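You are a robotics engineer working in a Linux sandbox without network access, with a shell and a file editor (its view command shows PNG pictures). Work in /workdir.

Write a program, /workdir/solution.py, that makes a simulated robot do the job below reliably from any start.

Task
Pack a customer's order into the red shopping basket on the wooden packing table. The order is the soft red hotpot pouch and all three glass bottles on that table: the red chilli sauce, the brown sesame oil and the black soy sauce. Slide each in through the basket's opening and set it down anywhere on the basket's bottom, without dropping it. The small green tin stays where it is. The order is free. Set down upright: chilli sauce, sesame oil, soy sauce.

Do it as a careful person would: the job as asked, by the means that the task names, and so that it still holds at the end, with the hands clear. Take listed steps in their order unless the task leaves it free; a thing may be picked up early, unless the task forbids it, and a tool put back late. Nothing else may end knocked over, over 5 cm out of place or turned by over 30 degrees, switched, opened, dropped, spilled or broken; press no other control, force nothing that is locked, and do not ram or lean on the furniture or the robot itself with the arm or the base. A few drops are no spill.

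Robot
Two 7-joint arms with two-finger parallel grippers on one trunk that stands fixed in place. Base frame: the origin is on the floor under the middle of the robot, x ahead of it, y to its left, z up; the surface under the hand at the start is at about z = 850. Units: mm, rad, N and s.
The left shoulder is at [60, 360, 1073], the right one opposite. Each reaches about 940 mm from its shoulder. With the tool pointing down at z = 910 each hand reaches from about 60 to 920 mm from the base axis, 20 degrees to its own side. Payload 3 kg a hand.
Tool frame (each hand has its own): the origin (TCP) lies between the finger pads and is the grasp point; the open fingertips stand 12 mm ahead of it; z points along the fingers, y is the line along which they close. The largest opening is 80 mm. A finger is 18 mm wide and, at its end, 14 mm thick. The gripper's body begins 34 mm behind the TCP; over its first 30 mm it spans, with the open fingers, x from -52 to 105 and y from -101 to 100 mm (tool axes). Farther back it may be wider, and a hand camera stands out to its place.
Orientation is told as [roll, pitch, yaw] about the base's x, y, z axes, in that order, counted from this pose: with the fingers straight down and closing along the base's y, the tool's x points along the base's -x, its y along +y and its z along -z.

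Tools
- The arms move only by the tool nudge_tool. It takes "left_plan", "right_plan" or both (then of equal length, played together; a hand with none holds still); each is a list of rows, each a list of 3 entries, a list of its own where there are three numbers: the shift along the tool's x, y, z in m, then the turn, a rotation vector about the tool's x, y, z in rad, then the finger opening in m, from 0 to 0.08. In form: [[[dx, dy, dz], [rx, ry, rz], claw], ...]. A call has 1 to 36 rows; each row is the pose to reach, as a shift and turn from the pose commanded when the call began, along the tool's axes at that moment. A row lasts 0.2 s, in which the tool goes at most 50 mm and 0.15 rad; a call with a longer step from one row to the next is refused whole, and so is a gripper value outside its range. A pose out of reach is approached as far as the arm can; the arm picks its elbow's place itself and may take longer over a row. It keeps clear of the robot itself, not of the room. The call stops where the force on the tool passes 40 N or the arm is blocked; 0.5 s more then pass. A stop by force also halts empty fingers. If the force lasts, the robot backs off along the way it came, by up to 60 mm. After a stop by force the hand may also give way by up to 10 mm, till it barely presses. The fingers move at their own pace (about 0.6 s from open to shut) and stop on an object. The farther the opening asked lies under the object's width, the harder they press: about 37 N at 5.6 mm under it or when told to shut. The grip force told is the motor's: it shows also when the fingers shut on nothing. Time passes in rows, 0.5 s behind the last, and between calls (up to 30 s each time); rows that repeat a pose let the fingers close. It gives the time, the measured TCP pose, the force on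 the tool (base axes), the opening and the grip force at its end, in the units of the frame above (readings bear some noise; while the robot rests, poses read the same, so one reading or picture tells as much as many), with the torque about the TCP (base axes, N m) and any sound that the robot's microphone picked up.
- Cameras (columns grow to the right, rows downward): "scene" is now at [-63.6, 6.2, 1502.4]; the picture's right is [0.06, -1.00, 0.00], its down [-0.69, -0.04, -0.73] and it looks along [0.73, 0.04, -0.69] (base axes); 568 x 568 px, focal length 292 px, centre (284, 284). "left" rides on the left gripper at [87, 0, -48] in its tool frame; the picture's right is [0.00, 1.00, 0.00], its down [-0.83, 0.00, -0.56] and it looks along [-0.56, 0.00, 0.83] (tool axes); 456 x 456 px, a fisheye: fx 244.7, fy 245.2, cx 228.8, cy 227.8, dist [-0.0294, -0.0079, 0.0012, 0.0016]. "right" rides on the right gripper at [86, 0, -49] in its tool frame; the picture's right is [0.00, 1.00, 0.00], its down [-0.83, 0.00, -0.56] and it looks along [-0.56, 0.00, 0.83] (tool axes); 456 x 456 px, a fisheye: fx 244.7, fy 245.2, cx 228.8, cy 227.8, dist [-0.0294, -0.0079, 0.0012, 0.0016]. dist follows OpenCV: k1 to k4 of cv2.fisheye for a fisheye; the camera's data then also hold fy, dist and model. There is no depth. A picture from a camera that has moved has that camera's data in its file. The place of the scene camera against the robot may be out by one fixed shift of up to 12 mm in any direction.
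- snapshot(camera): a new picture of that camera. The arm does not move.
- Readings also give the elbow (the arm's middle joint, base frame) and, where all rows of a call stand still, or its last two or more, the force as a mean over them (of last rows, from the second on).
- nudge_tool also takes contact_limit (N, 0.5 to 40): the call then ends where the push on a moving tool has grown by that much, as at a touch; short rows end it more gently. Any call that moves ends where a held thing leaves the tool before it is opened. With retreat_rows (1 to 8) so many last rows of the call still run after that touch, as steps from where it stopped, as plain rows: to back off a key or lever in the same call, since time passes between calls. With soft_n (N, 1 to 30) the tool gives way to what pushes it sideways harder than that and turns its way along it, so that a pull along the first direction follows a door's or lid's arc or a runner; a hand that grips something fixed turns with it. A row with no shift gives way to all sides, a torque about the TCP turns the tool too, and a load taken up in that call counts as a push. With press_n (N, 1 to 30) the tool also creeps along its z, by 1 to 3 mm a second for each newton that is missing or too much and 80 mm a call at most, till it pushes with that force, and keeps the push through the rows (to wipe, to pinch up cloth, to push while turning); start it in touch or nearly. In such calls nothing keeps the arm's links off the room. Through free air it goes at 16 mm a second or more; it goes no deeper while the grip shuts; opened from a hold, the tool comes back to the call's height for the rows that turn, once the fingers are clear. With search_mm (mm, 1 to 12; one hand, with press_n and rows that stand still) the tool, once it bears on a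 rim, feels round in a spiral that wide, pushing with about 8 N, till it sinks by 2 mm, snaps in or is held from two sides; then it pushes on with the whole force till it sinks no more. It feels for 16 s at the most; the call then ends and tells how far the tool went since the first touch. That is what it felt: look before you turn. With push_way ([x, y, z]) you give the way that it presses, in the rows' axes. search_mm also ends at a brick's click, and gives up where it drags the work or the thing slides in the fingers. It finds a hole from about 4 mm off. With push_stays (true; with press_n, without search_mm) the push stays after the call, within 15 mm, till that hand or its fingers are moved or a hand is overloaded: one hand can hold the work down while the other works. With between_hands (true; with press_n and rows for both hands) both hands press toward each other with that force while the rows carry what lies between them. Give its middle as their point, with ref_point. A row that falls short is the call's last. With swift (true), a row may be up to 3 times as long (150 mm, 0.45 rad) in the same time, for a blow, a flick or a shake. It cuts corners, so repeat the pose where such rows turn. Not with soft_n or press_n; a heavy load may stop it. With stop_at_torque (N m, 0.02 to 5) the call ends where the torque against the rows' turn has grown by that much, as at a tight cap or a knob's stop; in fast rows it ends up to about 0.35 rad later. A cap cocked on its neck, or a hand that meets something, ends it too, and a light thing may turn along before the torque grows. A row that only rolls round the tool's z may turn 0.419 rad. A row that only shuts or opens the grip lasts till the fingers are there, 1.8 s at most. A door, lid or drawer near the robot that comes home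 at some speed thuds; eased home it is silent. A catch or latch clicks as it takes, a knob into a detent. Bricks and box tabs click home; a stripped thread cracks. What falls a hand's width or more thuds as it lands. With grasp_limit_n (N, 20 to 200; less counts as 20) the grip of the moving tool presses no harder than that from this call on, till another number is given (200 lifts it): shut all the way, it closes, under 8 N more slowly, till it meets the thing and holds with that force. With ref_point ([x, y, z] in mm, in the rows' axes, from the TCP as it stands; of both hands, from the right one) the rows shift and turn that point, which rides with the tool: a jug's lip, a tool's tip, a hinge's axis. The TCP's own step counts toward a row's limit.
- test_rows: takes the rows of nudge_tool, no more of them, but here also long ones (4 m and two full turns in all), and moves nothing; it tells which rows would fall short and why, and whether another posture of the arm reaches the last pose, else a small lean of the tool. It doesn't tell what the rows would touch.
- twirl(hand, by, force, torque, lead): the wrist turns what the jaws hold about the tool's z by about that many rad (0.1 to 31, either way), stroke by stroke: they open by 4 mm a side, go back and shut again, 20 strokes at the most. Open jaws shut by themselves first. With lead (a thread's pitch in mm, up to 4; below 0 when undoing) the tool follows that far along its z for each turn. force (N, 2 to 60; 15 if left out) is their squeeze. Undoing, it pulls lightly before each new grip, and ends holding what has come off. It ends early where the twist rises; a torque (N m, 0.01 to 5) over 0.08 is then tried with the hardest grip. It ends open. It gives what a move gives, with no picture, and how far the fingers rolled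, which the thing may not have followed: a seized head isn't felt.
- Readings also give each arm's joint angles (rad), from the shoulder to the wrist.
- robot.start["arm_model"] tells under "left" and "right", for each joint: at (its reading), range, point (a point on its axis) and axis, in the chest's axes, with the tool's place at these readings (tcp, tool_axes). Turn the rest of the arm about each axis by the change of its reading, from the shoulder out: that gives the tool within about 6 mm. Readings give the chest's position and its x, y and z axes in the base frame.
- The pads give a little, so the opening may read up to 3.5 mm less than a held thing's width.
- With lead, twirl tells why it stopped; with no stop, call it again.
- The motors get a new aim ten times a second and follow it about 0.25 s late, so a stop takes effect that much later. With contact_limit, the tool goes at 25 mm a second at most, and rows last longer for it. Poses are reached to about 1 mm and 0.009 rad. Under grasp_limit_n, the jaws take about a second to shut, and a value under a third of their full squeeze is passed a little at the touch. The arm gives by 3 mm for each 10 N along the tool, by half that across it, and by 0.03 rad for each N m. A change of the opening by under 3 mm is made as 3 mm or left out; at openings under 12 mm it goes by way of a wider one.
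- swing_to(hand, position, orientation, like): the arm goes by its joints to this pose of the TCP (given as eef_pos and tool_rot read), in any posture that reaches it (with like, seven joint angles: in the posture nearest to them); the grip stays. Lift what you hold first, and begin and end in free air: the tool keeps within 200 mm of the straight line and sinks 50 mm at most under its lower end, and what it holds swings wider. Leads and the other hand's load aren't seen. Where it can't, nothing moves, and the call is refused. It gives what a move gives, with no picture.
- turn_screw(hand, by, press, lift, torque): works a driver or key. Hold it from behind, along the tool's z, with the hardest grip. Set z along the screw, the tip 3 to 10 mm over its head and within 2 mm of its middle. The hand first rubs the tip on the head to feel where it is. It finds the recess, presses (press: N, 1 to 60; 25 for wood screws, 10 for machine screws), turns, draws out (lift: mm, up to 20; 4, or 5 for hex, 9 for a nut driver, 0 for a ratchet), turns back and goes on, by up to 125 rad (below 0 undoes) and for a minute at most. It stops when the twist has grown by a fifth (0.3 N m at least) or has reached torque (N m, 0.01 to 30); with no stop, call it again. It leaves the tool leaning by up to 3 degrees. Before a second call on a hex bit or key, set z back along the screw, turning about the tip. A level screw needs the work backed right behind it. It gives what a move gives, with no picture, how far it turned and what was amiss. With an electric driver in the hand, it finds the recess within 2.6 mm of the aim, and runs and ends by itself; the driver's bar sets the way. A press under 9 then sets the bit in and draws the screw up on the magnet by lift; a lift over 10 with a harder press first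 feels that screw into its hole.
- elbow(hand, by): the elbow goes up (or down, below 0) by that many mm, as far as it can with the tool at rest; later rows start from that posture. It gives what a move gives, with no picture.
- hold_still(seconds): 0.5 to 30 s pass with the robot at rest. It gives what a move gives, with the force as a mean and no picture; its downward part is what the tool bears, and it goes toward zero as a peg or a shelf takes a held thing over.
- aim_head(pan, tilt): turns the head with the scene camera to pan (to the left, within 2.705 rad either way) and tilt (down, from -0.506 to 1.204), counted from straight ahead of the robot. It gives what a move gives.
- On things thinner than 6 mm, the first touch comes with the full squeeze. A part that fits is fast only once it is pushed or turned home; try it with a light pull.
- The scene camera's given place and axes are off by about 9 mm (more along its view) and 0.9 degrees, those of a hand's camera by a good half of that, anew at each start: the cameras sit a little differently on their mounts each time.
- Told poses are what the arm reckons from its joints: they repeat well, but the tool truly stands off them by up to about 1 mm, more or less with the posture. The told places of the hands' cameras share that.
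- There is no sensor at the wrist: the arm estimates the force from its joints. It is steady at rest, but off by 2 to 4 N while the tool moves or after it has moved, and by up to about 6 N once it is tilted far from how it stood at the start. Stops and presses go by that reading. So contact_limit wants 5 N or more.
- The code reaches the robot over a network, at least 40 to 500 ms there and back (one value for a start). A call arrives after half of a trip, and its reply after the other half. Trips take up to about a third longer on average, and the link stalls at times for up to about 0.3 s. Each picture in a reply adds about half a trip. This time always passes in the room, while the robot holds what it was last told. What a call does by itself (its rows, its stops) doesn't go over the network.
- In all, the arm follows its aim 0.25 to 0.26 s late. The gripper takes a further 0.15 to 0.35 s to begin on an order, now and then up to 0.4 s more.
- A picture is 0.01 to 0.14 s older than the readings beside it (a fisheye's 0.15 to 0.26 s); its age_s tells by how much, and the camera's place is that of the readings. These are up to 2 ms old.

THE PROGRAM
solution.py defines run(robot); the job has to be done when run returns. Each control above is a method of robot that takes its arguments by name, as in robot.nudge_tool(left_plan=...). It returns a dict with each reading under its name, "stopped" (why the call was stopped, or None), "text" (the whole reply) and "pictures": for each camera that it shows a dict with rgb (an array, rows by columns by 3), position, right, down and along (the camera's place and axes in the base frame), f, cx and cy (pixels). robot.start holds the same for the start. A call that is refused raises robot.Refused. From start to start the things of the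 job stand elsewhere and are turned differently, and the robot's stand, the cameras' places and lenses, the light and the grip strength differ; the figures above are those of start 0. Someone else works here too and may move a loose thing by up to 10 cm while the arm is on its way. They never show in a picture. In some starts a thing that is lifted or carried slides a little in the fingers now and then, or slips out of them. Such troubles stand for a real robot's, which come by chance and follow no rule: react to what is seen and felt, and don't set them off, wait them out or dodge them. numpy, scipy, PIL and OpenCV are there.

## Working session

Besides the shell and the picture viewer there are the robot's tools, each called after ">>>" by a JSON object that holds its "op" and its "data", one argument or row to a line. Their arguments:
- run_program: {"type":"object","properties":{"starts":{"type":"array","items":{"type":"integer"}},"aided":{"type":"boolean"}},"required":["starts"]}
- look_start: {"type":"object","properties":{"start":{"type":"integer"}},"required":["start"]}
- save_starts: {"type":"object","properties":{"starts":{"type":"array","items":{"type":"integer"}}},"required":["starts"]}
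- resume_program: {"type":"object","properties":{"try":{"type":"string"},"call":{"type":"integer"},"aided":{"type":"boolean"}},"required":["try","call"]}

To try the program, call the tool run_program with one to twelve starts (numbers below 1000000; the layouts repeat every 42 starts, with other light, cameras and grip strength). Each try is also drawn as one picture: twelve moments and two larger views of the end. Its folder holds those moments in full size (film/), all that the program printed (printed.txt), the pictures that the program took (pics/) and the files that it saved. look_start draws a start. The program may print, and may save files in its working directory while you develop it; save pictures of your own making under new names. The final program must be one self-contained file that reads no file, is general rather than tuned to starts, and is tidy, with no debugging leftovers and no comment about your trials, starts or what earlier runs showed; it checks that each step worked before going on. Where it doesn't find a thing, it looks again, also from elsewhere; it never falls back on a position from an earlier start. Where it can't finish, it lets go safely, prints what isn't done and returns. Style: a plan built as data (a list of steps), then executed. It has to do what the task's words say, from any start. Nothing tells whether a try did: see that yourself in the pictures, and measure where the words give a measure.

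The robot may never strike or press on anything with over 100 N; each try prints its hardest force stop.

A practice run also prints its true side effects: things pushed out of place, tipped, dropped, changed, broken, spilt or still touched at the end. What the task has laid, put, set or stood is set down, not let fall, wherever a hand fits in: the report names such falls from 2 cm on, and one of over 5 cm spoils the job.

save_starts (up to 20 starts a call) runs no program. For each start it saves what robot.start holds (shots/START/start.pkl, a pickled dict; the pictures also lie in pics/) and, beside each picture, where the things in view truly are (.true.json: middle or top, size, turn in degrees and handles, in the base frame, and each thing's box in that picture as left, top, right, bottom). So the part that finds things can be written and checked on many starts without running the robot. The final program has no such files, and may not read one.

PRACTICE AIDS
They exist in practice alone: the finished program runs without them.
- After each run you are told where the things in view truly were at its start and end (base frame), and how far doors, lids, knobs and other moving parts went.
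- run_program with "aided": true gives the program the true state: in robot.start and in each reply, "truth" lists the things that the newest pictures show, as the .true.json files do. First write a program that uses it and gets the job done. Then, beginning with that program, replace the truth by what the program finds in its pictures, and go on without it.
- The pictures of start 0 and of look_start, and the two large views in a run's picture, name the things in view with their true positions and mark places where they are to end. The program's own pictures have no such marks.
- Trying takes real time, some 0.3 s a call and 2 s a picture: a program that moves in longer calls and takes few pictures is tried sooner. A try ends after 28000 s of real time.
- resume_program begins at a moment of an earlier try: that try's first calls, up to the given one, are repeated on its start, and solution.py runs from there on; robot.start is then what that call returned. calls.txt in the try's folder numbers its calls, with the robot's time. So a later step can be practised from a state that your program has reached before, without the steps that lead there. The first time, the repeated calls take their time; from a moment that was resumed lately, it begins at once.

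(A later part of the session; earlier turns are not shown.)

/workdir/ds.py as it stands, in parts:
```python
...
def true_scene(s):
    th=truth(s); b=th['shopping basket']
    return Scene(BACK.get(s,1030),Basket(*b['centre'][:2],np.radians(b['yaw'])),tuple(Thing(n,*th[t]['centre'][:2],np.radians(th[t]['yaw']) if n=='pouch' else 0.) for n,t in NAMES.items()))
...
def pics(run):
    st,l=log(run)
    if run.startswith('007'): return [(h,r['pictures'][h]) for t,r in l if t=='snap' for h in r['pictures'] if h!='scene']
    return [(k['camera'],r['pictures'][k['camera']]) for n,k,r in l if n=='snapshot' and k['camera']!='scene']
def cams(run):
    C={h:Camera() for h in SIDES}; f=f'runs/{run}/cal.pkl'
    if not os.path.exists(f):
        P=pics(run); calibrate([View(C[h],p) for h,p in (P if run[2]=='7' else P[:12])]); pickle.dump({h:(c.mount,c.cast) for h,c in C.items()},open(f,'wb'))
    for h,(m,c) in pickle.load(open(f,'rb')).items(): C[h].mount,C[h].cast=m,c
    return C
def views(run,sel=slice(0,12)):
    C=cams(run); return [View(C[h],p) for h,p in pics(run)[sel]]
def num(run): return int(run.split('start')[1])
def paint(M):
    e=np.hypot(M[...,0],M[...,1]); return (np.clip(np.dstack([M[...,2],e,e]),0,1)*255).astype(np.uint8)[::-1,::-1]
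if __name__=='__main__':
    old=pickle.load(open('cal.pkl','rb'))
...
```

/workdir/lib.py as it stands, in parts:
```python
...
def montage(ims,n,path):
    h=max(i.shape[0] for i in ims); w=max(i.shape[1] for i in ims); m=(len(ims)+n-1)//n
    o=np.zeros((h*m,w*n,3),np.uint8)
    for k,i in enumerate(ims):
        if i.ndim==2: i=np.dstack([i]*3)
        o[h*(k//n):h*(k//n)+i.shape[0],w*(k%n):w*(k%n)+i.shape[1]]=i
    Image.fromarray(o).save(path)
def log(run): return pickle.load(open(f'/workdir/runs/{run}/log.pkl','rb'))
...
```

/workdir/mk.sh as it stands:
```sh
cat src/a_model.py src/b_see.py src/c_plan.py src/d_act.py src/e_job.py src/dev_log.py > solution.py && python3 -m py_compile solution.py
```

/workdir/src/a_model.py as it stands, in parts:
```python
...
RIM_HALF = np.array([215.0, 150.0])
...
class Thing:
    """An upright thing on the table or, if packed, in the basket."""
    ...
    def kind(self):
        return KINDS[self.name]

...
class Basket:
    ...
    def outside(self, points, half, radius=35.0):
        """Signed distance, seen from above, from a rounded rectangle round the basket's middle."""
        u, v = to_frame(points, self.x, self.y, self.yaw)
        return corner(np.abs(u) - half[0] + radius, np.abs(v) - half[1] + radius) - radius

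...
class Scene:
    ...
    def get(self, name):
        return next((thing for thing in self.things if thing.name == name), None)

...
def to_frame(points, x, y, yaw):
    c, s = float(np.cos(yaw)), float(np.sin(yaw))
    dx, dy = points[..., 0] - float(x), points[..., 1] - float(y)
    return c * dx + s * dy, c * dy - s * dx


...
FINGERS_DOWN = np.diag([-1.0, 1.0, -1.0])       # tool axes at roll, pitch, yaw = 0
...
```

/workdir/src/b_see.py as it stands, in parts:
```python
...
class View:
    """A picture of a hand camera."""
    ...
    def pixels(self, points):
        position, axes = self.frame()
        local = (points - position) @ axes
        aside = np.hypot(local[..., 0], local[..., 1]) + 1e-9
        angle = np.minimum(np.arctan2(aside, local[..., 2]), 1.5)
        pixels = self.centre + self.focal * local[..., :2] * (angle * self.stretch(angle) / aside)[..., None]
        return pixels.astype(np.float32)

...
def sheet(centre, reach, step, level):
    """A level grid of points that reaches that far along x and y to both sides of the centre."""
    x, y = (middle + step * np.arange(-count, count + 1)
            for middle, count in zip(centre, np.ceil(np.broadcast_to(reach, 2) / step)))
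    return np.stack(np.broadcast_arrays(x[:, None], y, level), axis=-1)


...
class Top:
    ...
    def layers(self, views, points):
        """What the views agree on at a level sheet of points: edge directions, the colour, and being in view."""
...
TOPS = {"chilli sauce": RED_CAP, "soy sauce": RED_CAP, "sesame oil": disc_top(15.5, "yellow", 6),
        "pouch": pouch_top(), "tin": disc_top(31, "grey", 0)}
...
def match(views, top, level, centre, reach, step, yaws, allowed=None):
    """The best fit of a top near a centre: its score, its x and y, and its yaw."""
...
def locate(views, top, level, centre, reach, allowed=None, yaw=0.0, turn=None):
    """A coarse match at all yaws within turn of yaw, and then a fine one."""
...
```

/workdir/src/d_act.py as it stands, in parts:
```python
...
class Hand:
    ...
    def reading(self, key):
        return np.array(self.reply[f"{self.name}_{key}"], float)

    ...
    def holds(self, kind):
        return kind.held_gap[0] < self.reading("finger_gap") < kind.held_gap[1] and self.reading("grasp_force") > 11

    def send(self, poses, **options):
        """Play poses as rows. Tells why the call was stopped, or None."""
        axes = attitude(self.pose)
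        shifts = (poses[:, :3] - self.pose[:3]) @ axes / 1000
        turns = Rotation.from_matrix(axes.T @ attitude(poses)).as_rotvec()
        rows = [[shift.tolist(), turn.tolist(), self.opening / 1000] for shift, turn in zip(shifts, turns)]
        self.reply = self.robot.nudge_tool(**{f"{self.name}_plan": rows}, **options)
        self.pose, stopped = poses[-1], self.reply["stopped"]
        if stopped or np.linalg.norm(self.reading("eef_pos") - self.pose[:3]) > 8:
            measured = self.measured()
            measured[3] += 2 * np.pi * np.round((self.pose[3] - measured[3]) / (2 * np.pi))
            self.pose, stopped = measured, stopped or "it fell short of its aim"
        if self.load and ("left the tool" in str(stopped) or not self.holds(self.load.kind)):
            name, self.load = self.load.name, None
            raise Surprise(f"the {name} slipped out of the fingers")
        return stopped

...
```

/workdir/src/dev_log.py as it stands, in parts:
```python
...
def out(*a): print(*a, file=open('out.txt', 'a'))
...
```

```bash
cd /workdir && python3 - <<'EOF'
s=open('/workdir/src/d_act.py').read()
s=s.replace('''not self.holds(self.load.kind)):''','''self.reading("finger_gap") < self.load.kind.held_gap[0] - 12):''')
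open('/workdir/src/d_act.py','w').write(s)
EOF
sh mk.sh; python3 - <<'EOF'
from lib import *
for run in sorted(glob.glob('runs/0[01][089]_*')):
    try: st,l=log(run[5:])
    except Exception: continue
    v=[(r[h+'_finger_gap'],r[h+'_grasp_force']) for n,k,r in l if n=='nudge_tool' for h in ('left','right') if h+'_plan' in k and k[h+'_plan'][0][2]==0]
    p=[f for g,f in v if g<16]; b=[(g,f) for g,f in v if g>=16]
    if p and b: print(run[5:],'pouch force',min(p),max(p),'bottle',np.min(b,0),np.max(b,0))
EOF
```

```text
008_start1 pouch force 22.4 24.7 bottle [30.  22.3] [32.  23.4]
008_start3 pouch force 25.7 26.3 bottle [30.  25.5] [31.6 26.5]
009_start0 pouch force 27.0 42.9 bottle [29.4 36.4] [32.  37.6]
009_start12 pouch force 19.6 20.5 bottle [30.9 19.3] [31.5 20.6]
009_start13 pouch force 33.2 42.2 bottle [31.4 41.3] [31.9 42.7]
009_start4 pouch force 29.3 38.4 bottle [30.8 37.5] [31.8 38.7]
009_start7 pouch force 31.3 36.5 bottle [30.1 35.4] [31.6 36.7]
010_start10 pouch force 19.7 20.7 bottle [29.7 19.3] [31.5 20.6]
010_start11 pouch force 22.4 35.3 bottle [29.8 34.5] [31.8 35.7]
010_start14 pouch force 38.7 41.3 bottle [31.3 41.5] [31.9 42.6]
010_start15 pouch force 33.7 43.1 bottle [30.2 40.4] [31.9 41.6]
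010_start16 pouch force 27.4 28.4 bottle [30.4 27.7] [31.8 28.5]
010_start17 pouch force 31.9 34.3 bottle [30.6 33.4] [31.9 34.6]
010_start5 pouch force 37.8 38.3 bottle [30.8 37.5] [31.8 38.4]
010_start6 pouch force 25.2 36.5 bottle [30.9 33.4] [31.1 34.8]
010_start8 pouch force 24.5 32.3 bottle [29.8 27.3] [31.9 28.7]
010_start9 pouch force 26.2 41.7 bottle [30.  36.6] [32.  37.6]
```

>>> {"op": "run_program", "data": {
  "starts": [0,1,2,3]
}}

```text
start 0: the program ran to its end; ended at 549 s after 251 calls; force stops 0; side effects: none; picture: runs/012_start0/film.png
truly, at the start (base frame, mm): chilli sauce bottle middle [661.0, 257.0, 975.0], turned -90.0 degrees; basket top [713.0, -265.0, 854.0], turned -144.0 degrees; sesame oil bottle middle [452.0, 391.0, 968.0], turned 90.0 degrees; hotpot base pouch middle [843.0, 110.0, 985.0], turned -92.0 degrees; soy sauce bottle middle [765.0, 375.0, 975.0], turned 176.0 degrees; shopping basket right handle middle [583.0, -361.0, 1084.0], turned to 90.0 degrees (shut 90.0, open -12.0); shopping basket middle [713.0, -265.0, 965.0], turned -144.0 degrees; shopping basket left handle middle [844.0, -171.0, 1084.0], turned to 90.0 degrees (shut 90.0, open -12.0); mint tin middle [570.0, 452.0, 883.0], turned 0.0 degrees; small dark soy carton middle [900.0, -200.0, 1470.0], turned -91.0 degrees; small noodle carton middle [900.0, 360.0, 1470.0], turned -86.0 degrees
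truly, at the end (base frame, mm): chilli sauce bottle middle [842.0, -237.0, 979.0], turned -135.0 degrees; basket top [713.0, -265.0, 854.0], turned -144.0 degrees; sesame oil bottle middle [779.0, -287.0, 971.0], turned 13.0 degrees; hotpot base pouch middle [673.0, -328.0, 988.0]; soy sauce bottle middle [711.0, -194.0, 979.0], turned 126.0 degrees; shopping basket right handle middle [583.0, -361.0, 1084.0], turned to 90.0 degrees (shut 90.0, open -12.0); small cooking wine carton middle [900.0, 640.0, 1470.0], turned -89.0 degrees; small noodle carton middle [900.0, 360.0, 1470.0], turned -86.0 degrees
truly, parts that move: shopping basket right handle turns from 90 (shut) to -12 (open) degrees: 90 at the start, 90 to 90 on the way, 90 at the end; shopping basket left handle turns from 90 (shut) to -12 (open) degrees: 90 at the start, 90 to 90 on the way, 90 at the end; packing table third bay top drawer slides from 0 (shut) to 336 (open) mm: 0 at the start, 0 to 0 on the way, 0 at the end

start 1: the program ran to its end; ended at 353 s after 156 calls; force stops 0; side effects: none; picture: runs/012_start1/film.png
truly, at the start (base frame, mm): chilli sauce bottle middle [564.0, 223.0, 975.0], turned 179.0 degrees; basket top [688.0, -176.0, 854.0], turned -45.0 degrees; sesame oil bottle middle [513.0, 343.0, 968.0], turned 91.0 degrees; hotpot base pouch middle [890.0, 150.0, 985.0], turned 0.0 degrees; soy sauce bottle middle [897.0, 414.0, 975.0], turned -10.0 degrees; shopping basket left handle middle [575.0, -60.0, 1084.0], turned to 90.0 degrees (shut 90.0, open -12.0); shopping basket middle [688.0, -176.0, 965.0], turned -45.0 degrees; shopping basket right handle middle [803.0, -290.0, 1084.0], turned to 90.0 degrees (shut 90.0, open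 -12.0); mint tin middle [710.0, 450.0, 883.0], turned 0.0 degrees; packing table third bay top drawer middle [596.0, -171.0, 706.0], slid to 0.0 (shut 0.0, open 336.0)
truly, at the end (base frame, mm): chilli sauce bottle middle [734.0, -300.0, 979.0], turned 135.0 degrees; basket top [688.0, -176.0, 854.0], turned -45.0 degrees; sesame oil bottle middle [643.0, -53.0, 971.0], turned 30.0 degrees; hotpot base pouch middle [605.0, -156.0, 988.0]; soy sauce bottle middle [756.0, -168.0, 979.0], turned -51.0 degrees; small cooking wine carton middle [900.0, 590.0, 1470.0], turned -89.0 degrees
truly, parts that move: shopping basket left handle turns from 90 (shut) to -12 (open) degrees: 90 at the start, 90 to 90 on the way, 90 at the end; shopping basket right handle turns from 90 (shut) to -12 (open) degrees: 90 at the start, 90 to 90 on the way, 90 at the end; packing table third bay top drawer slides from 0 (shut) to 336 (open) mm: 0 at the start, 0 to 0 on the way, 0 at the end

start 2: the program ran to its end; ended at 286 s after 156 calls; force stops 0; side effects: none; picture: runs/012_start2/film.png
truly, at the start (base frame, mm): chilli sauce bottle middle [512.0, 71.0, 975.0], turned 0.0 degrees; basket top [634.0, -303.0, 854.0], turned 166.0 degrees; sesame oil bottle middle [607.0, 460.0, 968.0], turned -7.0 degrees; hotpot base pouch middle [675.0, 221.0, 985.0], turned 2.0 degrees; soy sauce bottle middle [708.0, 386.0, 975.0], turned -21.0 degrees; shopping basket right handle middle [477.0, -264.0, 1084.0], turned to 90.0 degrees (shut 90.0, open -12.0); shopping basket middle [634.0, -303.0, 965.0], turned 166.0 degrees; shopping basket left handle middle [791.0, -344.0, 1084.0], turned to 90.0 degrees (shut 90.0, open -12.0); mint tin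 middle [520.0, 506.0, 883.0], turned 0.0 degrees; small dark soy carton middle [850.0, -250.0, 1470.0], turned -91.0 degrees
truly, at the end (base frame, mm): chilli sauce bottle middle [737.0, -387.0, 979.0], turned -46.0 degrees; basket top [634.0, -303.0, 854.0], turned 166.0 degrees; sesame oil bottle middle [536.0, -226.0, 971.0], turned -83.0 degrees; hotpot base pouch middle [537.0, -328.0, 988.0]; soy sauce bottle middle [609.0, -242.0, 979.0], turned -71.0 degrees; small cooking wine carton middle [850.0, 590.0, 1470.0], turned -89.0 degrees; shopping basket right handle middle [477.0, -264.0, 1084.0], turned to 90.0 degrees (shut 90.0, open -12.0); small noodle carton middle [850.0, 310.0, 1470.0], turned -86.0 degrees; shopping basket left handle middle [791.0, -344.0, 1084.0], turned to 90.0 degrees (shut 90.0, open -12.0); small dark soy carton middle [850.0, -250.0, 1470.0], turned -91.0 degrees
truly, parts that move: shopping basket right handle turns from 90 (shut) to -12 (open) degrees: 90 at the start, 90 to 90 on the way, 90 at the end; shopping basket left handle turns from 90 (shut) to -12 (open) degrees: 90 at the start, 90 to 90 on the way, 90 at the end; packing table third bay top drawer slides from 0 (shut) to 336 (open) mm: 0 at the start, 0 to 0 on the way, 0 at the end

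start 3: the program ran to its end; ended at 295 s after 156 calls; force stops 0; side effects: none; picture: runs/012_start3/film.png
truly, at the start (base frame, mm): chilli sauce bottle middle [520.0, 255.0, 975.0], turned 0.0 degrees; basket top [680.0, -255.0, 854.0], turned 64.0 degrees; sesame oil bottle middle [427.0, 536.0, 968.0], turned 90.0 degrees; hotpot base pouch middle [684.0, 219.0, 985.0], turned -180.0 degrees; soy sauce bottle middle [697.0, 437.0, 975.0], turned 70.0 degrees; shopping basket left handle middle [609.0, -400.0, 1084.0], turned to 90.0 degrees (shut 90.0, open -12.0); shopping basket right handle middle [749.0, -109.0, 1084.0], turned to 90.0 degrees (shut 90.0, open -12.0); shopping basket middle [680.0, -255.0, 965.0], turned 64.0 degrees; mint tin middle [520.0, 555.0, 883.0], turned 0.0 degrees
truly, at the end (base frame, mm): chilli sauce bottle middle [745.0, -242.0, 979.0], turned -43.0 degrees; sesame oil bottle middle [650.0, -197.0, 971.0], turned -41.0 degrees; hotpot base pouch middle [640.0, -332.0, 988.0]; soy sauce bottle middle [783.0, -171.0, 979.0], turned 27.0 degrees; shopping basket left handle middle [609.0, -400.0, 1084.0], turned to 90.0 degrees (shut 90.0, open -12.0); small cooking wine carton middle [850.0, 590.0, 1470.0], turned -89.0 degrees; small noodle carton middle [850.0, 310.0, 1470.0], turned -86.0 degrees; small dark soy carton middle [850.0, -250.0, 1470.0], turned -91.0 degrees
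truly, parts that move: shopping basket left handle turns from 90 (shut) to -12 (open) degrees: 90 at the start, 90 to 90 on the way, 90 at the end; shopping basket right handle turns from 90 (shut) to -12 (open) degrees: 90 at the start, 90 to 90 on the way, 90 at the end; packing table third bay top drawer slides from 0 (shut) to 336 (open) mm: 0 at the start, 0 to 0 on the way, 0 at the end
```

```bash
cd /workdir && cat > so.py <<'EOF'
import sys,re
for run in sys.argv[1:]:
    print('==',run, open(f'runs/{run}/printed.txt').read().strip()[:900]); m=[]
    for l in open(f'runs/{run}/out.txt'):
        l=re.sub(r'np\.float\d+\(([^)]*)\)',r'\1',l); l=re.sub(r'(\d\.\d\d)\d+',r'\1',l)
        if l.startswith('path'): m.append(l.split()[-1])
        elif l.startswith('SEEN'):
            T=re.findall(r"name='(...).*?x=([-\d.]+), y=([-\d.]+), yaw=([-\d.e]+), packed=(.)",l)
            m.append('%s%s(%s)'%(T[0][0],'*'*(T[0][4]=='T'),'%+.0f %+.0f'%(float(T[1][1])-float(T[0][1]),float(T[1][2])-float(T[0][2]))+(' %+.2f'%(float(T[1][3])-float(T[0][3])) if T[0][0]=='pou' else '') if len(T)>1 else 'NONE'))
        elif l.startswith('BASKET'): m.append('B'+l.split()[1])
        elif l.startswith('FINAL'): m.append('\n   FINAL '+' '.join('%s%s(%.0f,%.0f)'%(t[0],'*'*(t[4]=='T'),float(t[1]),float(t[2])) for t in re.findall(r"name='(...).*?x=([-\d.]+), y=([-\d.]+), yaw=([-\d.e]+), packed=(.)",l)))
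        elif not re.match(r'\d+ |   T',l): m.append(l.strip())
    print('  ',*m)
EOF
python3 so.py 012_start{0,1,2,3}
```

```text
== 012_start0 
   27.7 chi(+0 +0) 26.0 chi(+1 +0) 27.6 27.7 chi(+0 -1) 20.7 B0.60 chi*(-2 +2) 26.1 26.8 ses(+0 +0) 25.7 ses(-2 +2) 27.1 27.8 ses(+0 +0) 20.0 B0.56 ses*(-1 -2) 26.6 27.3 soy(+0 +0) 26.0 soy(-2 +1) 27.5 28.0 soy(-2 +0) 21.3 B0.55 soy*(-2 -0) 27.4 8.7 pou(-2 -1 -0.01) 22.8 pou(-12 -10 -0.28) 22.5 27.1 pou(+2 -1 -0.01) 25.3 B0.60 pou*(+34 -24 +0.05) 27.8 
   FINAL chi*(842,-236) pou*(674,-342) ses*(777,-286) soy*(710,-194) tin(570,454)
== 012_start1 
   27.3 chi(+0 +1) 19.8 B0.61 chi*(+2 +2) 27.2 16.1 soy(+0 +0) 19.9 B0.60 soy*(-2 -4) 27.3 26.0 ses(+2 -0) 23.9 B0.58 ses*(+0 -0) 27.2 22.9 pou(+0 +3 -0.01) 20.7 B0.47 pou*(-4 +2 +0.15) 26.9 
   FINAL chi*(732,-300) pou*(602,-158) ses*(642,-52) soy*(756,-167) tin(711,452)
== 012_start2 
   28.1 chi(+2 -2) 20.2 B0.55 chi*(-2 +1) 27.3 25.3 soy(-0 +0) 20.2 B0.55 soy*(+0 +0) 26.9 26.9 pou(-2 +1 -0.04) 20.7 B0.56 pou*(-11 -1 +0.12) 26.1 26.8 ses(+0 -2) 20.0 B0.66 ses*(+3 -4) 26.8 
   FINAL chi*(737,-387) pou*(495,-368) ses*(535,-226) soy*(608,-242) tin(520,508)
== 012_start3 
   26.3 soy(-2 +0) 20.1 B0.58 soy*(+0 +0) 26.5 26.9 pou(+6 +0 +0.02) 25.4 B0.56 pou*(+2 +4 -0.11) 24.3 27.2 chi(+0 +0) 16.0 B0.58 chi*(-2 +0) 26.8 23.8 ses(+0 -4) 19.9 B0.62 ses*(+3 -2) 26.6 
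   FINAL chi*(743,-242) pou*(501,-329) ses*(648,-195) soy*(780,-171) tin(520,556)
```

View /workdir/runs/012_start0/film.png

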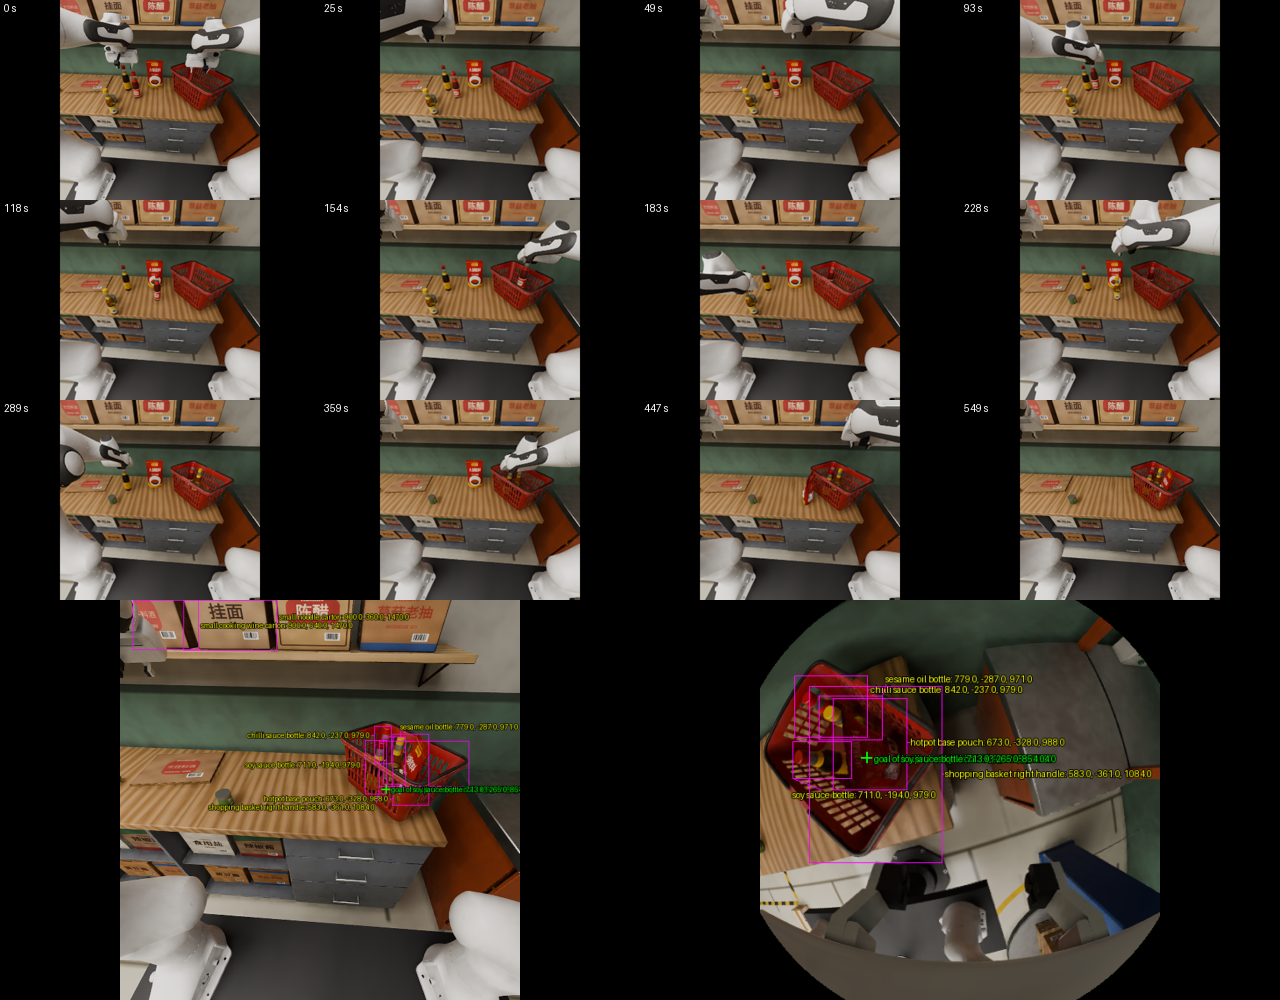

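```bash
cd /workdir && cat > e13.py <<'EOF'
from ds import *
ims=[]
for run,pp in (('012_start0',(673,-328)),('012_start1',(605,-156)),('012_start2',(537,-328)),('012_start3',(640,-332))):
    V=views(run,slice(-10,None)); b=true_scene(num(run)).basket; top=TOPS['pouch']
    print(run,[ (lv,'%.2f'%r[0],r[1]-pp,'%.0f'%np.degrees(r[2])) for lv in (1114,1119,1124,1129) for r in [locate(V,top,lv,pp,25)]])
    r=locate(V,top,1124,(b.x,b.y),220,lambda p:b.outside(p,RIM_HALF)<-22); print('   global',r)
    P=sheet((b.x,b.y),230,1.,1121); L=top.layers(V,P); im=paint(np.moveaxis(L,0,-1)*[1,1,.3,1]).copy()
    cv2.circle(im,(int(b.y+230-pp[1]),int(b.x+230-pp[0])),4,(255,255,0)); ims.append(im)
    ims+=[V[8].rgb,V[7].rgb]
montage([ims[k] for k in (0,3,6,9,1,4,7,10)],4,'v/a.png')
EOF
python3 e13.py
```

```text
012_start0 [(1114, '0.53', array([ 1. , -6.5]), '-6'), (1119, '0.49', array([-2. , -8.5]), '-2'), (1124, '0.43', array([ -3. , -13.5]), '-4'), (1129, '0.40', array([ -6., -13.]), '-4')]
   global (np.float32(0.423197), array([ 672.36, -341.38]), np.float64(-0.0891533054646726))
012_start1 [(1114, '0.43', array([-1. , -3.5]), '-37'), (1119, '0.48', array([8., 7.]), '143'), (1124, '0.51', array([-3. , -1.5]), '-38'), (1129, '0.33', array([-9., -3.]), '-37')]
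   global (np.float32(0.5108679), array([ 601.72, -158.14]), np.float64(-0.6539857373998879))
012_start2 [(1114, '0.54', array([-19.5,  -7. ]), '-14'), (1119, '0.59', array([-1., 11.]), '172'), (1124, '0.44', array([14. ,  8.5]), '168'), (1129, '0.42', array([-22.,   5.]), '-14')]
   global (np.float32(0.51738906), array([ 494.1 , -367.47]), np.float64(2.8886601726794754))
012_start3 [(1114, '0.43', array([  4., -11.]), '107'), (1119, '0.41', array([ 2. , -2.5]), '103'), (1124, '0.46', array([-3.,  2.]), '105'), (1129, '0.40', array([-1. , -1.5]), '105')]
   global (np.float32(0.44721943), array([ 500.43, -331.4 ]), np.float64(1.3073219318234))
```

View /workdir/v/a.png

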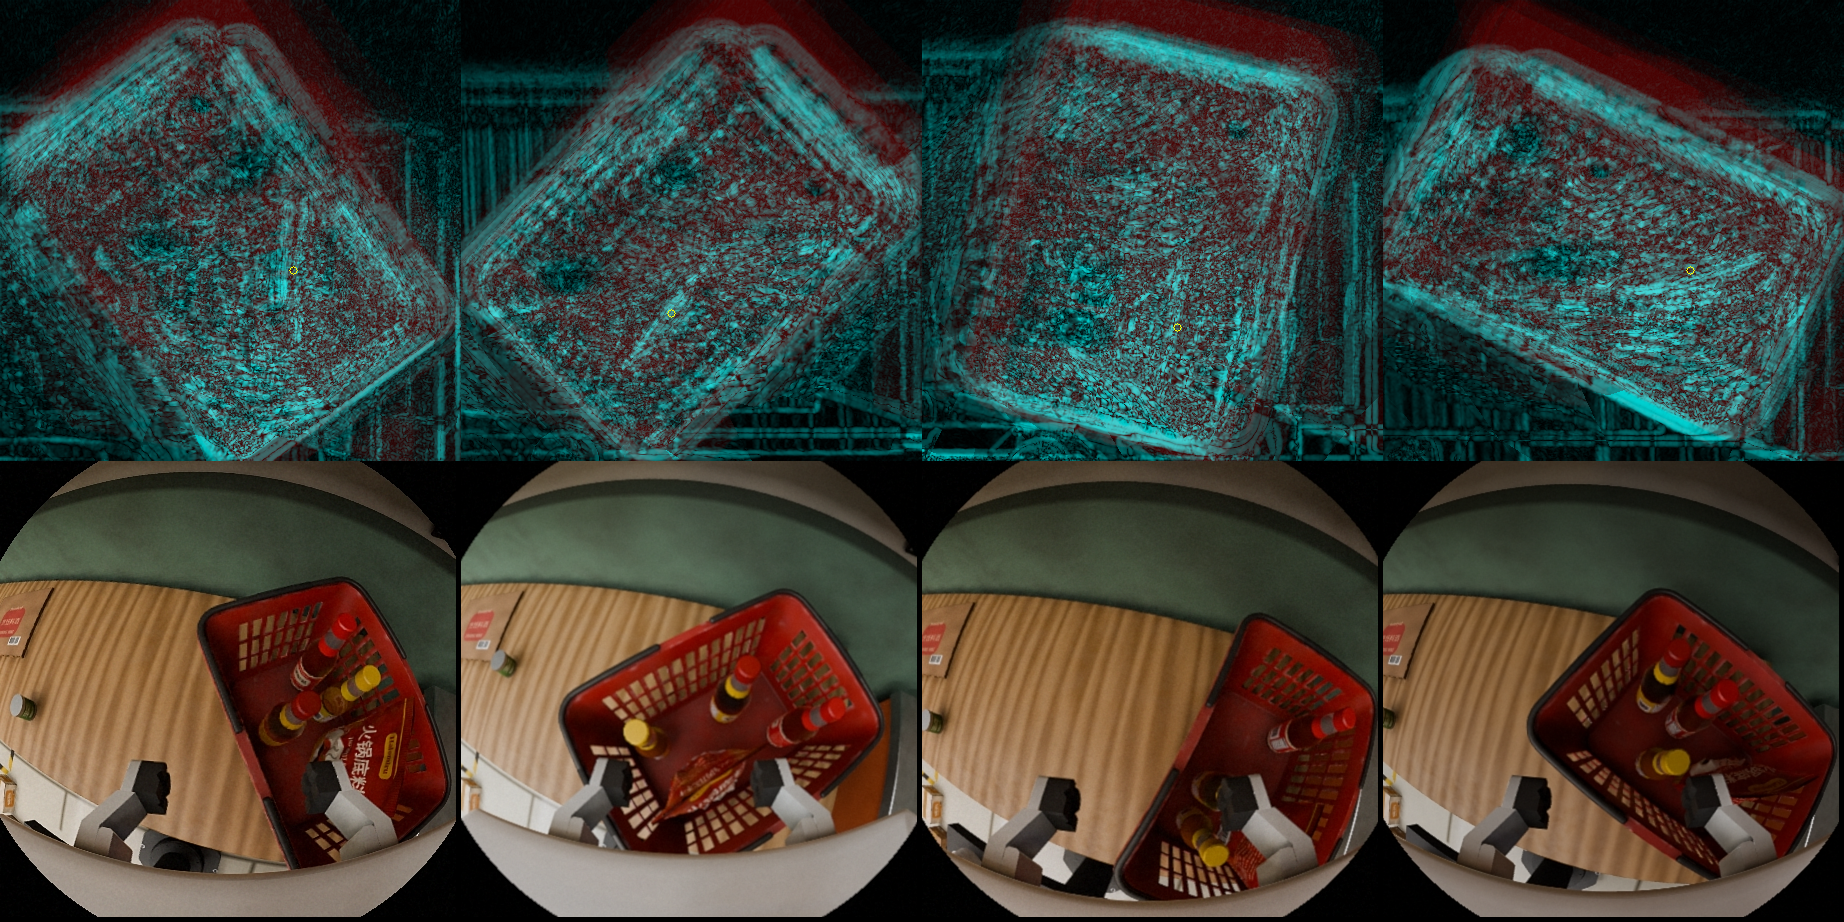

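```bash
cd /workdir && grep -h "SEEN.*pouch" runs/012_start*/out.txt | sed -E 's/np.float64\(([^)]*)\)/\1/g; s/([0-9]\.[0-9]{2})[0-9]+/\1/g; s/Thing|name=|packed=//g'; cat > e14.py <<'EOF'
from ds import *
import re
def pouch_views(run):
    st,l=log(run); C=cams(run); res=[]; cur=[]
    for ln in open(f'runs/{run}/out.txt'):
        m=re.match(r'(\d+) snapshot',ln)
        if m: k=int(m.group(1)); h=l[k-1][1]['camera']; cur.append(View(C[h],l[k-1][2]['pictures'][h]))
        elif re.match(r'SEEN|BASKET|path',ln):
            if ln.startswith('SEEN') and 'pouch' in ln:
                ln=re.sub(r'np\.float\d+\(([^)]*)\)',r'\1',ln)
                T=[Thing('pouch',float(x),float(y),float(a),p=='T') for x,y,a,p in re.findall(r"x=([-\d.]+), y=([-\d.]+), yaw=([-\d.e]+), packed=(.)",ln)]
                res.append((cur,T))
            cur=[]
    return res
if __name__=='__main__':
    ims=[]
    for run in sys.argv[1:]:
        for V,T in pouch_views(run):
            if not T[0].packed: continue
            t=T[-1]; print(run,len(V),locate(V,TOPS['pouch'],1124,T[0].xy,45,yaw=T[0].yaw,turn=.45))
            for v in V:
                im=np.clip(v.rgb*1.4,0,255).astype(np.uint8); o=TOPS['pouch'].outline[:301:15]*np.exp(1j*t.yaw)
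                for p in v.pixels(np.c_[t.x+o.real,t.y+o.imag,0*o.real+1121]): cv2.circle(im,(int(p[0]),int(p[1])),1,(0,255,255),-1)
                ims.append(im[20:380,70:-70])
    montage(ims,6,'v/a.png')
EOF
python3 e14.py 012_start{0,1,2,3}
```

```text
SEEN ('pouch', x=850.04, y=109.31, yaw=-1.60, False) ('pouch', x=847.54, y=108.31, yaw=-1.61, False)
SEEN ('pouch', x=640.0, y=-30, yaw=0.0, False) ('pouch', x=628.0, y=-40.5, yaw=-0.28, False)
SEEN ('pouch', x=628.0, y=-40.5, yaw=-0.28, False) ('pouch', x=630.5, y=-41.5, yaw=-0.29, False)
SEEN ('pouch', x=637.81, y=-317.82, yaw=-0.15, True) ('pouch', x=672.31, y=-341.82, yaw=-0.10, True)
SEEN ('pouch', x=886.75, y=149.0, yaw=0.01, False) ('pouch', x=887.25, y=152.0, yaw=-0.00, False)
SEEN ('pouch', x=598.23, y=-152.92, yaw=-0.78, True) ('pouch', x=593.73, y=-150.42, yaw=-0.63, True)
SEEN ('pouch', x=676.04, y=221.42, yaw=0.08, False) ('pouch', x=674.04, y=222.42, yaw=0.04, False)
SEEN ('pouch', x=544.41, y=-329.13, yaw=-0.25, True) ('pouch', x=533.41, y=-330.13, yaw=-0.13, True)
SEEN ('pouch', x=682.04, y=218.45, yaw=-3.10, False) ('pouch', x=687.54, y=218.45, yaw=-3.08, False)
SEEN ('pouch', x=638.00, y=-337.12, yaw=1.90, True) ('pouch', x=640.50, y=-333.12, yaw=1.79, True)
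012_start0 3 (np.float32(0.56220055), array([ 672.32, -341.82]), np.float64(-0.10007065473190524))
012_start1 3 (np.float32(0.6685747), array([ 593.74, -150.42]), np.float64(-0.6331942185409258))
012_start2 3 (np.float32(0.6528933), array([ 533.42, -330.13]), np.float64(-0.13564660063476902))
012_start3 3 (np.float32(0.60453814), array([ 640.51, -333.12]), np.float64(1.796585413245134))
```

View /workdir/v/a.png

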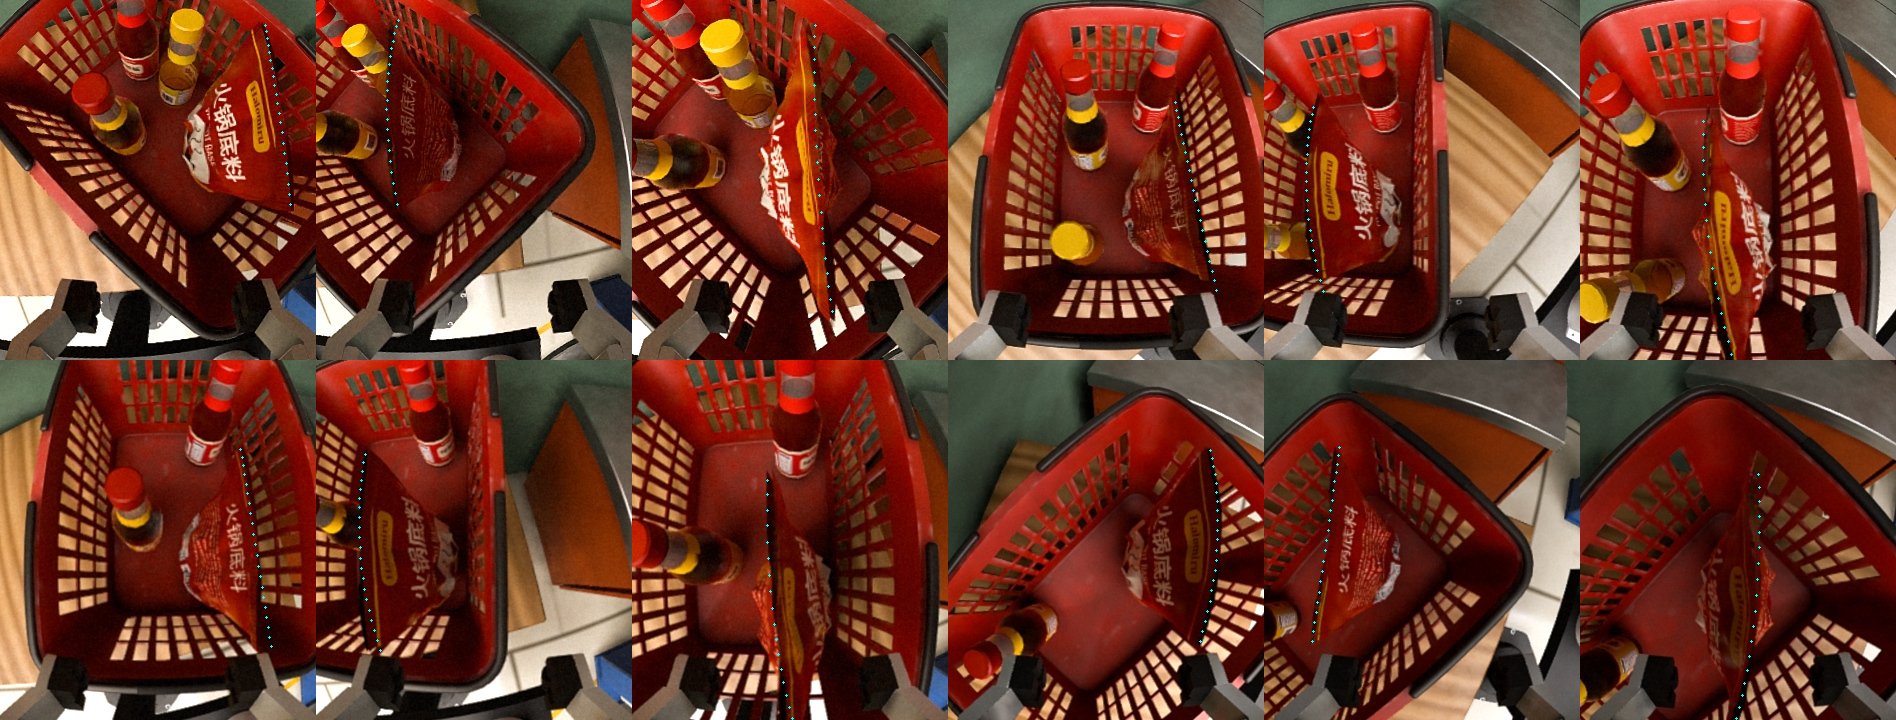

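```bash
cd /workdir && cat > e15.py <<'EOF'
from ds import *
def pose(r,h):
    A=Rotation.from_euler("xyz",r[h+'_tool_rot']).as_matrix()@FINGERS_DOWN
    return np.r_[r[h+'_eef_pos'],np.arctan2(A[0,1],-A[1,1]),np.arctan2(A[2,0],-A[2,2]),np.arcsin(-A[2,1])]
for run in sorted(glob.glob('runs/009_*')+glob.glob('runs/010_*')+glob.glob('runs/008_start[13]')):
    st,l=log(run[5:]); th={t['name']:t for t in st['truth']}; held=None; pend=None; hang=None
    for n,k,r in l:
        for t in r.get('truth') or []: th[t['name']]=t
        c=np.array(th['hotpot base pouch']['centre'])
        if n=='nudge_tool':
            h='left' if 'left_plan' in k else 'right'; op=k[h+'_plan'][0][2]; p=pose(r,h)
            if op==0 and r[h+'_finger_gap']<10 and held is None: held=(p,c0)
            if op>0 and held is not None: pend=(held,p); held=None
        elif n=='snapshot' and held is not None: hang=(*to_frame(c,p[0],p[1],p[3]),p[2]-c[2]-109)
        elif n=='snapshot' and pend:
            (g,cg),q=pend; pend=None
            print(run[5:].ljust(12),'lean %2.0f roll %3.0f>%3.0f turn %4.0f'%(*np.degrees([g[4],g[5],q[5],q[3]-g[3]]),),'grip %+3.0f %+3.0f'%to_frame(cg,g[0],g[1],g[3]),'hang %+3.0f %+3.0f dz%+3.0f'%hang,'land %+3.0f %+3.0f'%to_frame(c,q[0],q[1],q[3]),'z %.0f'%q[2])
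        c0=c
EOF
python3 e15.py; grep -B8 -A3 "gap [01]\.[0-9] " runs/012_start0/out.txt | grep -v snap | cut -c1-100 | tail -32
```

```text
008_start1   lean 44 roll  -0>  0 turn  -45 grip  +2  +4 hang  +4  +3 dz+22 land  +1 +11 z 1114
008_start3   lean 44 roll  -0> -0 turn  -86 grip  -1  -2 hang  +6  +1 dz+12 land  +9  -5 z 1102
009_start0   lean 28 roll -33> -0 turn  -88 grip  +2  -1 hang  -3  -4 dz +5 land  -4 -10 z 1096
009_start0   lean 28 roll   0> -0 turn   -9 grip  +0  +1 hang  -3  +1 dz+15 land  +1  -5 z 1109
009_start12  lean 44 roll  33>  0 turn  -47 grip  -2  +5 hang  -0  -5 dz+16 land -12  -4 z 1097
009_start13  lean 44 roll -33>-18 turn -113 grip  +1  -4 hang  +7  +3 dz +9 land  -0  -7 z 1102
009_start4   lean 51 roll   0> -0 turn   -1 grip  +1  -0 hang +13  +2 dz +2 land +26 +12 z 1095
009_start4   lean 27 roll  -0> -1 turn  -77 grip  +2  +0 hang  -0  +0 dz +1 land -12  +8 z 1097
009_start7   lean 28 roll -18> -0 turn  -88 grip  +0  +1 hang  -0  +0 dz +2 land  -1 +10 z 1092
009_start7   lean 28 roll  -0> -0 turn  -32 grip  +1  -1 hang  -2  -1 dz +3 land  -2  +6 z 1094
010_start10  lean 28 roll  -0> -0 turn   -7 grip  -1  +3 hang  +2  -1 dz +1 land  +6  +6 z 1096
010_start11  lean 36 roll  18>  0 turn   -7 grip  +1  +5 hang  +5  -3 dz +4 land +11  +4 z 1098
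010_start14  lean 28 roll  -0>  0 turn -147 grip  -0  -4 hang +11  -1 dz -0 land +18  -4 z 1096
010_start15  lean 36 roll   0>  0 turn  -12 grip  +0  +2 hang  +7  +2 dz +7 land  +8  +7 z 1099
010_start16  lean 28 roll  -0>  0 turn  -35 grip  -2  +2 hang  -2  +0 dz +3 land +12  +8 z 1097
010_start17  lean 51 roll  -0>  0 turn  -38 grip  +3  -0 hang  -0  -3 dz +7 land  -1  +1 z 1100
010_start5   lean 44 roll  18>  0 turn  -53 grip  +5  -4 hang  -3  +0 dz +0 land -25 -13 z 1094
010_start6   lean 44 roll   0>-33 turn  -20 grip  +2  -3 hang  +6  -7 dz -2 land +13 -16 z 1094
010_start8   lean 36 roll  18> -0 turn    8 grip  +1  +4 hang  -4  +3 dz+27 land -14 +11 z 1116
010_start9   lean 28 roll  -0> -0 turn    6 grip  -0  +4 hang  +0  -0 dz -0 land  -9  +2 z 1095
174 nudge l [848.6, 108.9, 1092.8] F [0.5, -2.1, 2.0] gap 1.6 37.0 q [ 0.15  0.91  0.59  0.89 -1.2  
175 nudge l [848.8, 109.0, 1120.8] F [1.7, -0.4, -3.9] gap 1.6 36.8 q [ 0.18  0.92  0.59  0.8  -1.18
path margin 22.8
176 nudge l [688.8, 110.2, 1170.0] F [0.9, -0.8, -2.5] gap 1.6 36.8 q [-0.16  0.26  0.78  1.7  -0.97
177 nudge l [680.9, 87.8, 1317.1] F [-0.3, -0.3, -2.3] gap 1.0 37.2 q [-0.14  0.21  0.81  1.43 -0.83
178 nudge l [660.4, 40.9, 1371.6] F [-0.3, 0.1, -2.3] gap 1.0 37.1 q [-0.01  0.37  0.88  1.06 -0.77 
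179 nudge l [609.4, -29.2, 1298.0] F [-0.4, 0.1, -1.5] gap 1.0 36.4 q [-0.08  0.35  1.04  1.31 -0.74
180 nudge l [640.5, -29.4, 1121.6] F [-0.4, 0.3, -1.2] gap 0.0 29.5 q [-0.23  0.42  1.02  1.72 -0.84
181 nudge l [639.2, -30.3, 1094.3] F [-0.5, 0.9, 2.6] gap 0.0 29.4 q [-0.21  0.44  0.99  1.75 -0.88 
182 nudge l [638.9, -30.3, 1094.6] F [-0.4, 0.9, 1.9] gap 57.6 0.0 q [-0.21  0.44  0.99  1.75 -0.88 
183 nudge l [621.6, -29.8, 1148.4] F [-0.4, 0.3, 1.6] gap 57.6 0.0 q [-0.27  0.34  1.06  1.74 -0.76 
184 nudge l [571.1, 44.9, 1198.5] F [0.0, 0.1, 1.2] gap 57.6 0.2 q [-0.52 -0.24  1.05  2.01 -0.06  0
--
202 nudge r [609.4, -34.5, 1150.2] F [2.5, -0.3, -1.2] gap 57.6 0.0 q [ 0.04  0.09  0.61  1.87 -0.54
203 nudge r [540.0, -92.7, 1200.2] F [0.6, -0.2, -1.1] gap 57.6 0.1 q [-0.04 -0.27  0.58  2.1  -0.26
205 nudge r [609.4, -34.3, 1149.9] F [0.1, -1.1, 0.3] gap 57.6 0.0 q [-0.03  0.1   0.68  1.86 -0.55 
SEEN Thing(name='pouch', x=np.float64(628.0), y=np.float64(-40.5), yaw=np.float64(-0.288153944546964
207 nudge r [628.7, -40.5, 1094.6] F [2.1, -1.6, -0.5] gap 57.6 0.0 q [-0.02  0.2   0.64  1.9  -0.66
209 nudge r [628.8, -40.3, 1093.7] F [2.2, -1.2, -0.9] gap 1.3 37.1 q [-0.02  0.2   0.64  1.9  -0.66
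210 nudge r [628.6, -40.4, 1122.1] F [2.7, -0.5, -6.1] gap 1.0 35.6 q [-0.03  0.17  0.65  1.86 -0.61
path margin 25.3
211 nudge r [627.1, 12.8, 1136.0] F [0.2, -0.4, -4.8] gap 1.0 35.9 q [ 0.07  0.27  0.67  1.7  -0.68 
212 nudge r [628.2, -44.3, 1364.1] F [1.5, -1.0, -5.4] gap 1.0 36.3 q [ 0.05  0.21  0.67  1.22 -0.51
213 nudge r [632.5, -179.0, 1396.2] F [2.0, -0.8, -5.6] gap 1.0 36.1 q [-0.13  0.01  0.55  1.35 -0.3
214 nudge r [625.0, -291.0, 1350.5] F [2.1, -1.0, -3.6] gap 1.0 35.9 q [-0.3  -0.21  0.42  1.72 -0.1
BASKET 0.60364944 [ 0. -1.] 0.0091854051135275
216 nudge r [636.2, -316.6, 1159.2] F [2.0, -0.1, -5.6] gap 1.0 41.9 q [-0.25 -0.19  0.32  2.21 -0.0
217 nudge r [636.5, -317.2, 1125.8] F [2.0, -0.3, -3.2] gap 0.6 39.1 q [-0.26 -0.16  0.34  2.26 -0.1
218 nudge r [636.0, -317.4, 1095.7] F [2.6, -1.3, -1.0] gap 0.6 34.5 q [-0.26 -0.12  0.34  2.31 -0.1
219 nudge r [636.5, -317.6, 1096.1] F [2.3, -1.5, -1.0] gap 58.2 0.0 q [-0.26 -0.12  0.34  2.31 -0.1
220 nudge r [617.5, -314.5, 1149.6] F [1.5, 0.3, -2.0] gap 58.2 0.0 q [-0.23 -0.24  0.31  2.28 -0.08
221 nudge r [579.4, -231.8, 1199.0] F [2.8, -0.7, -2.1] gap 58.2 0.1 q [-0.15 -0.35  0.4   2.24 -0.0
```

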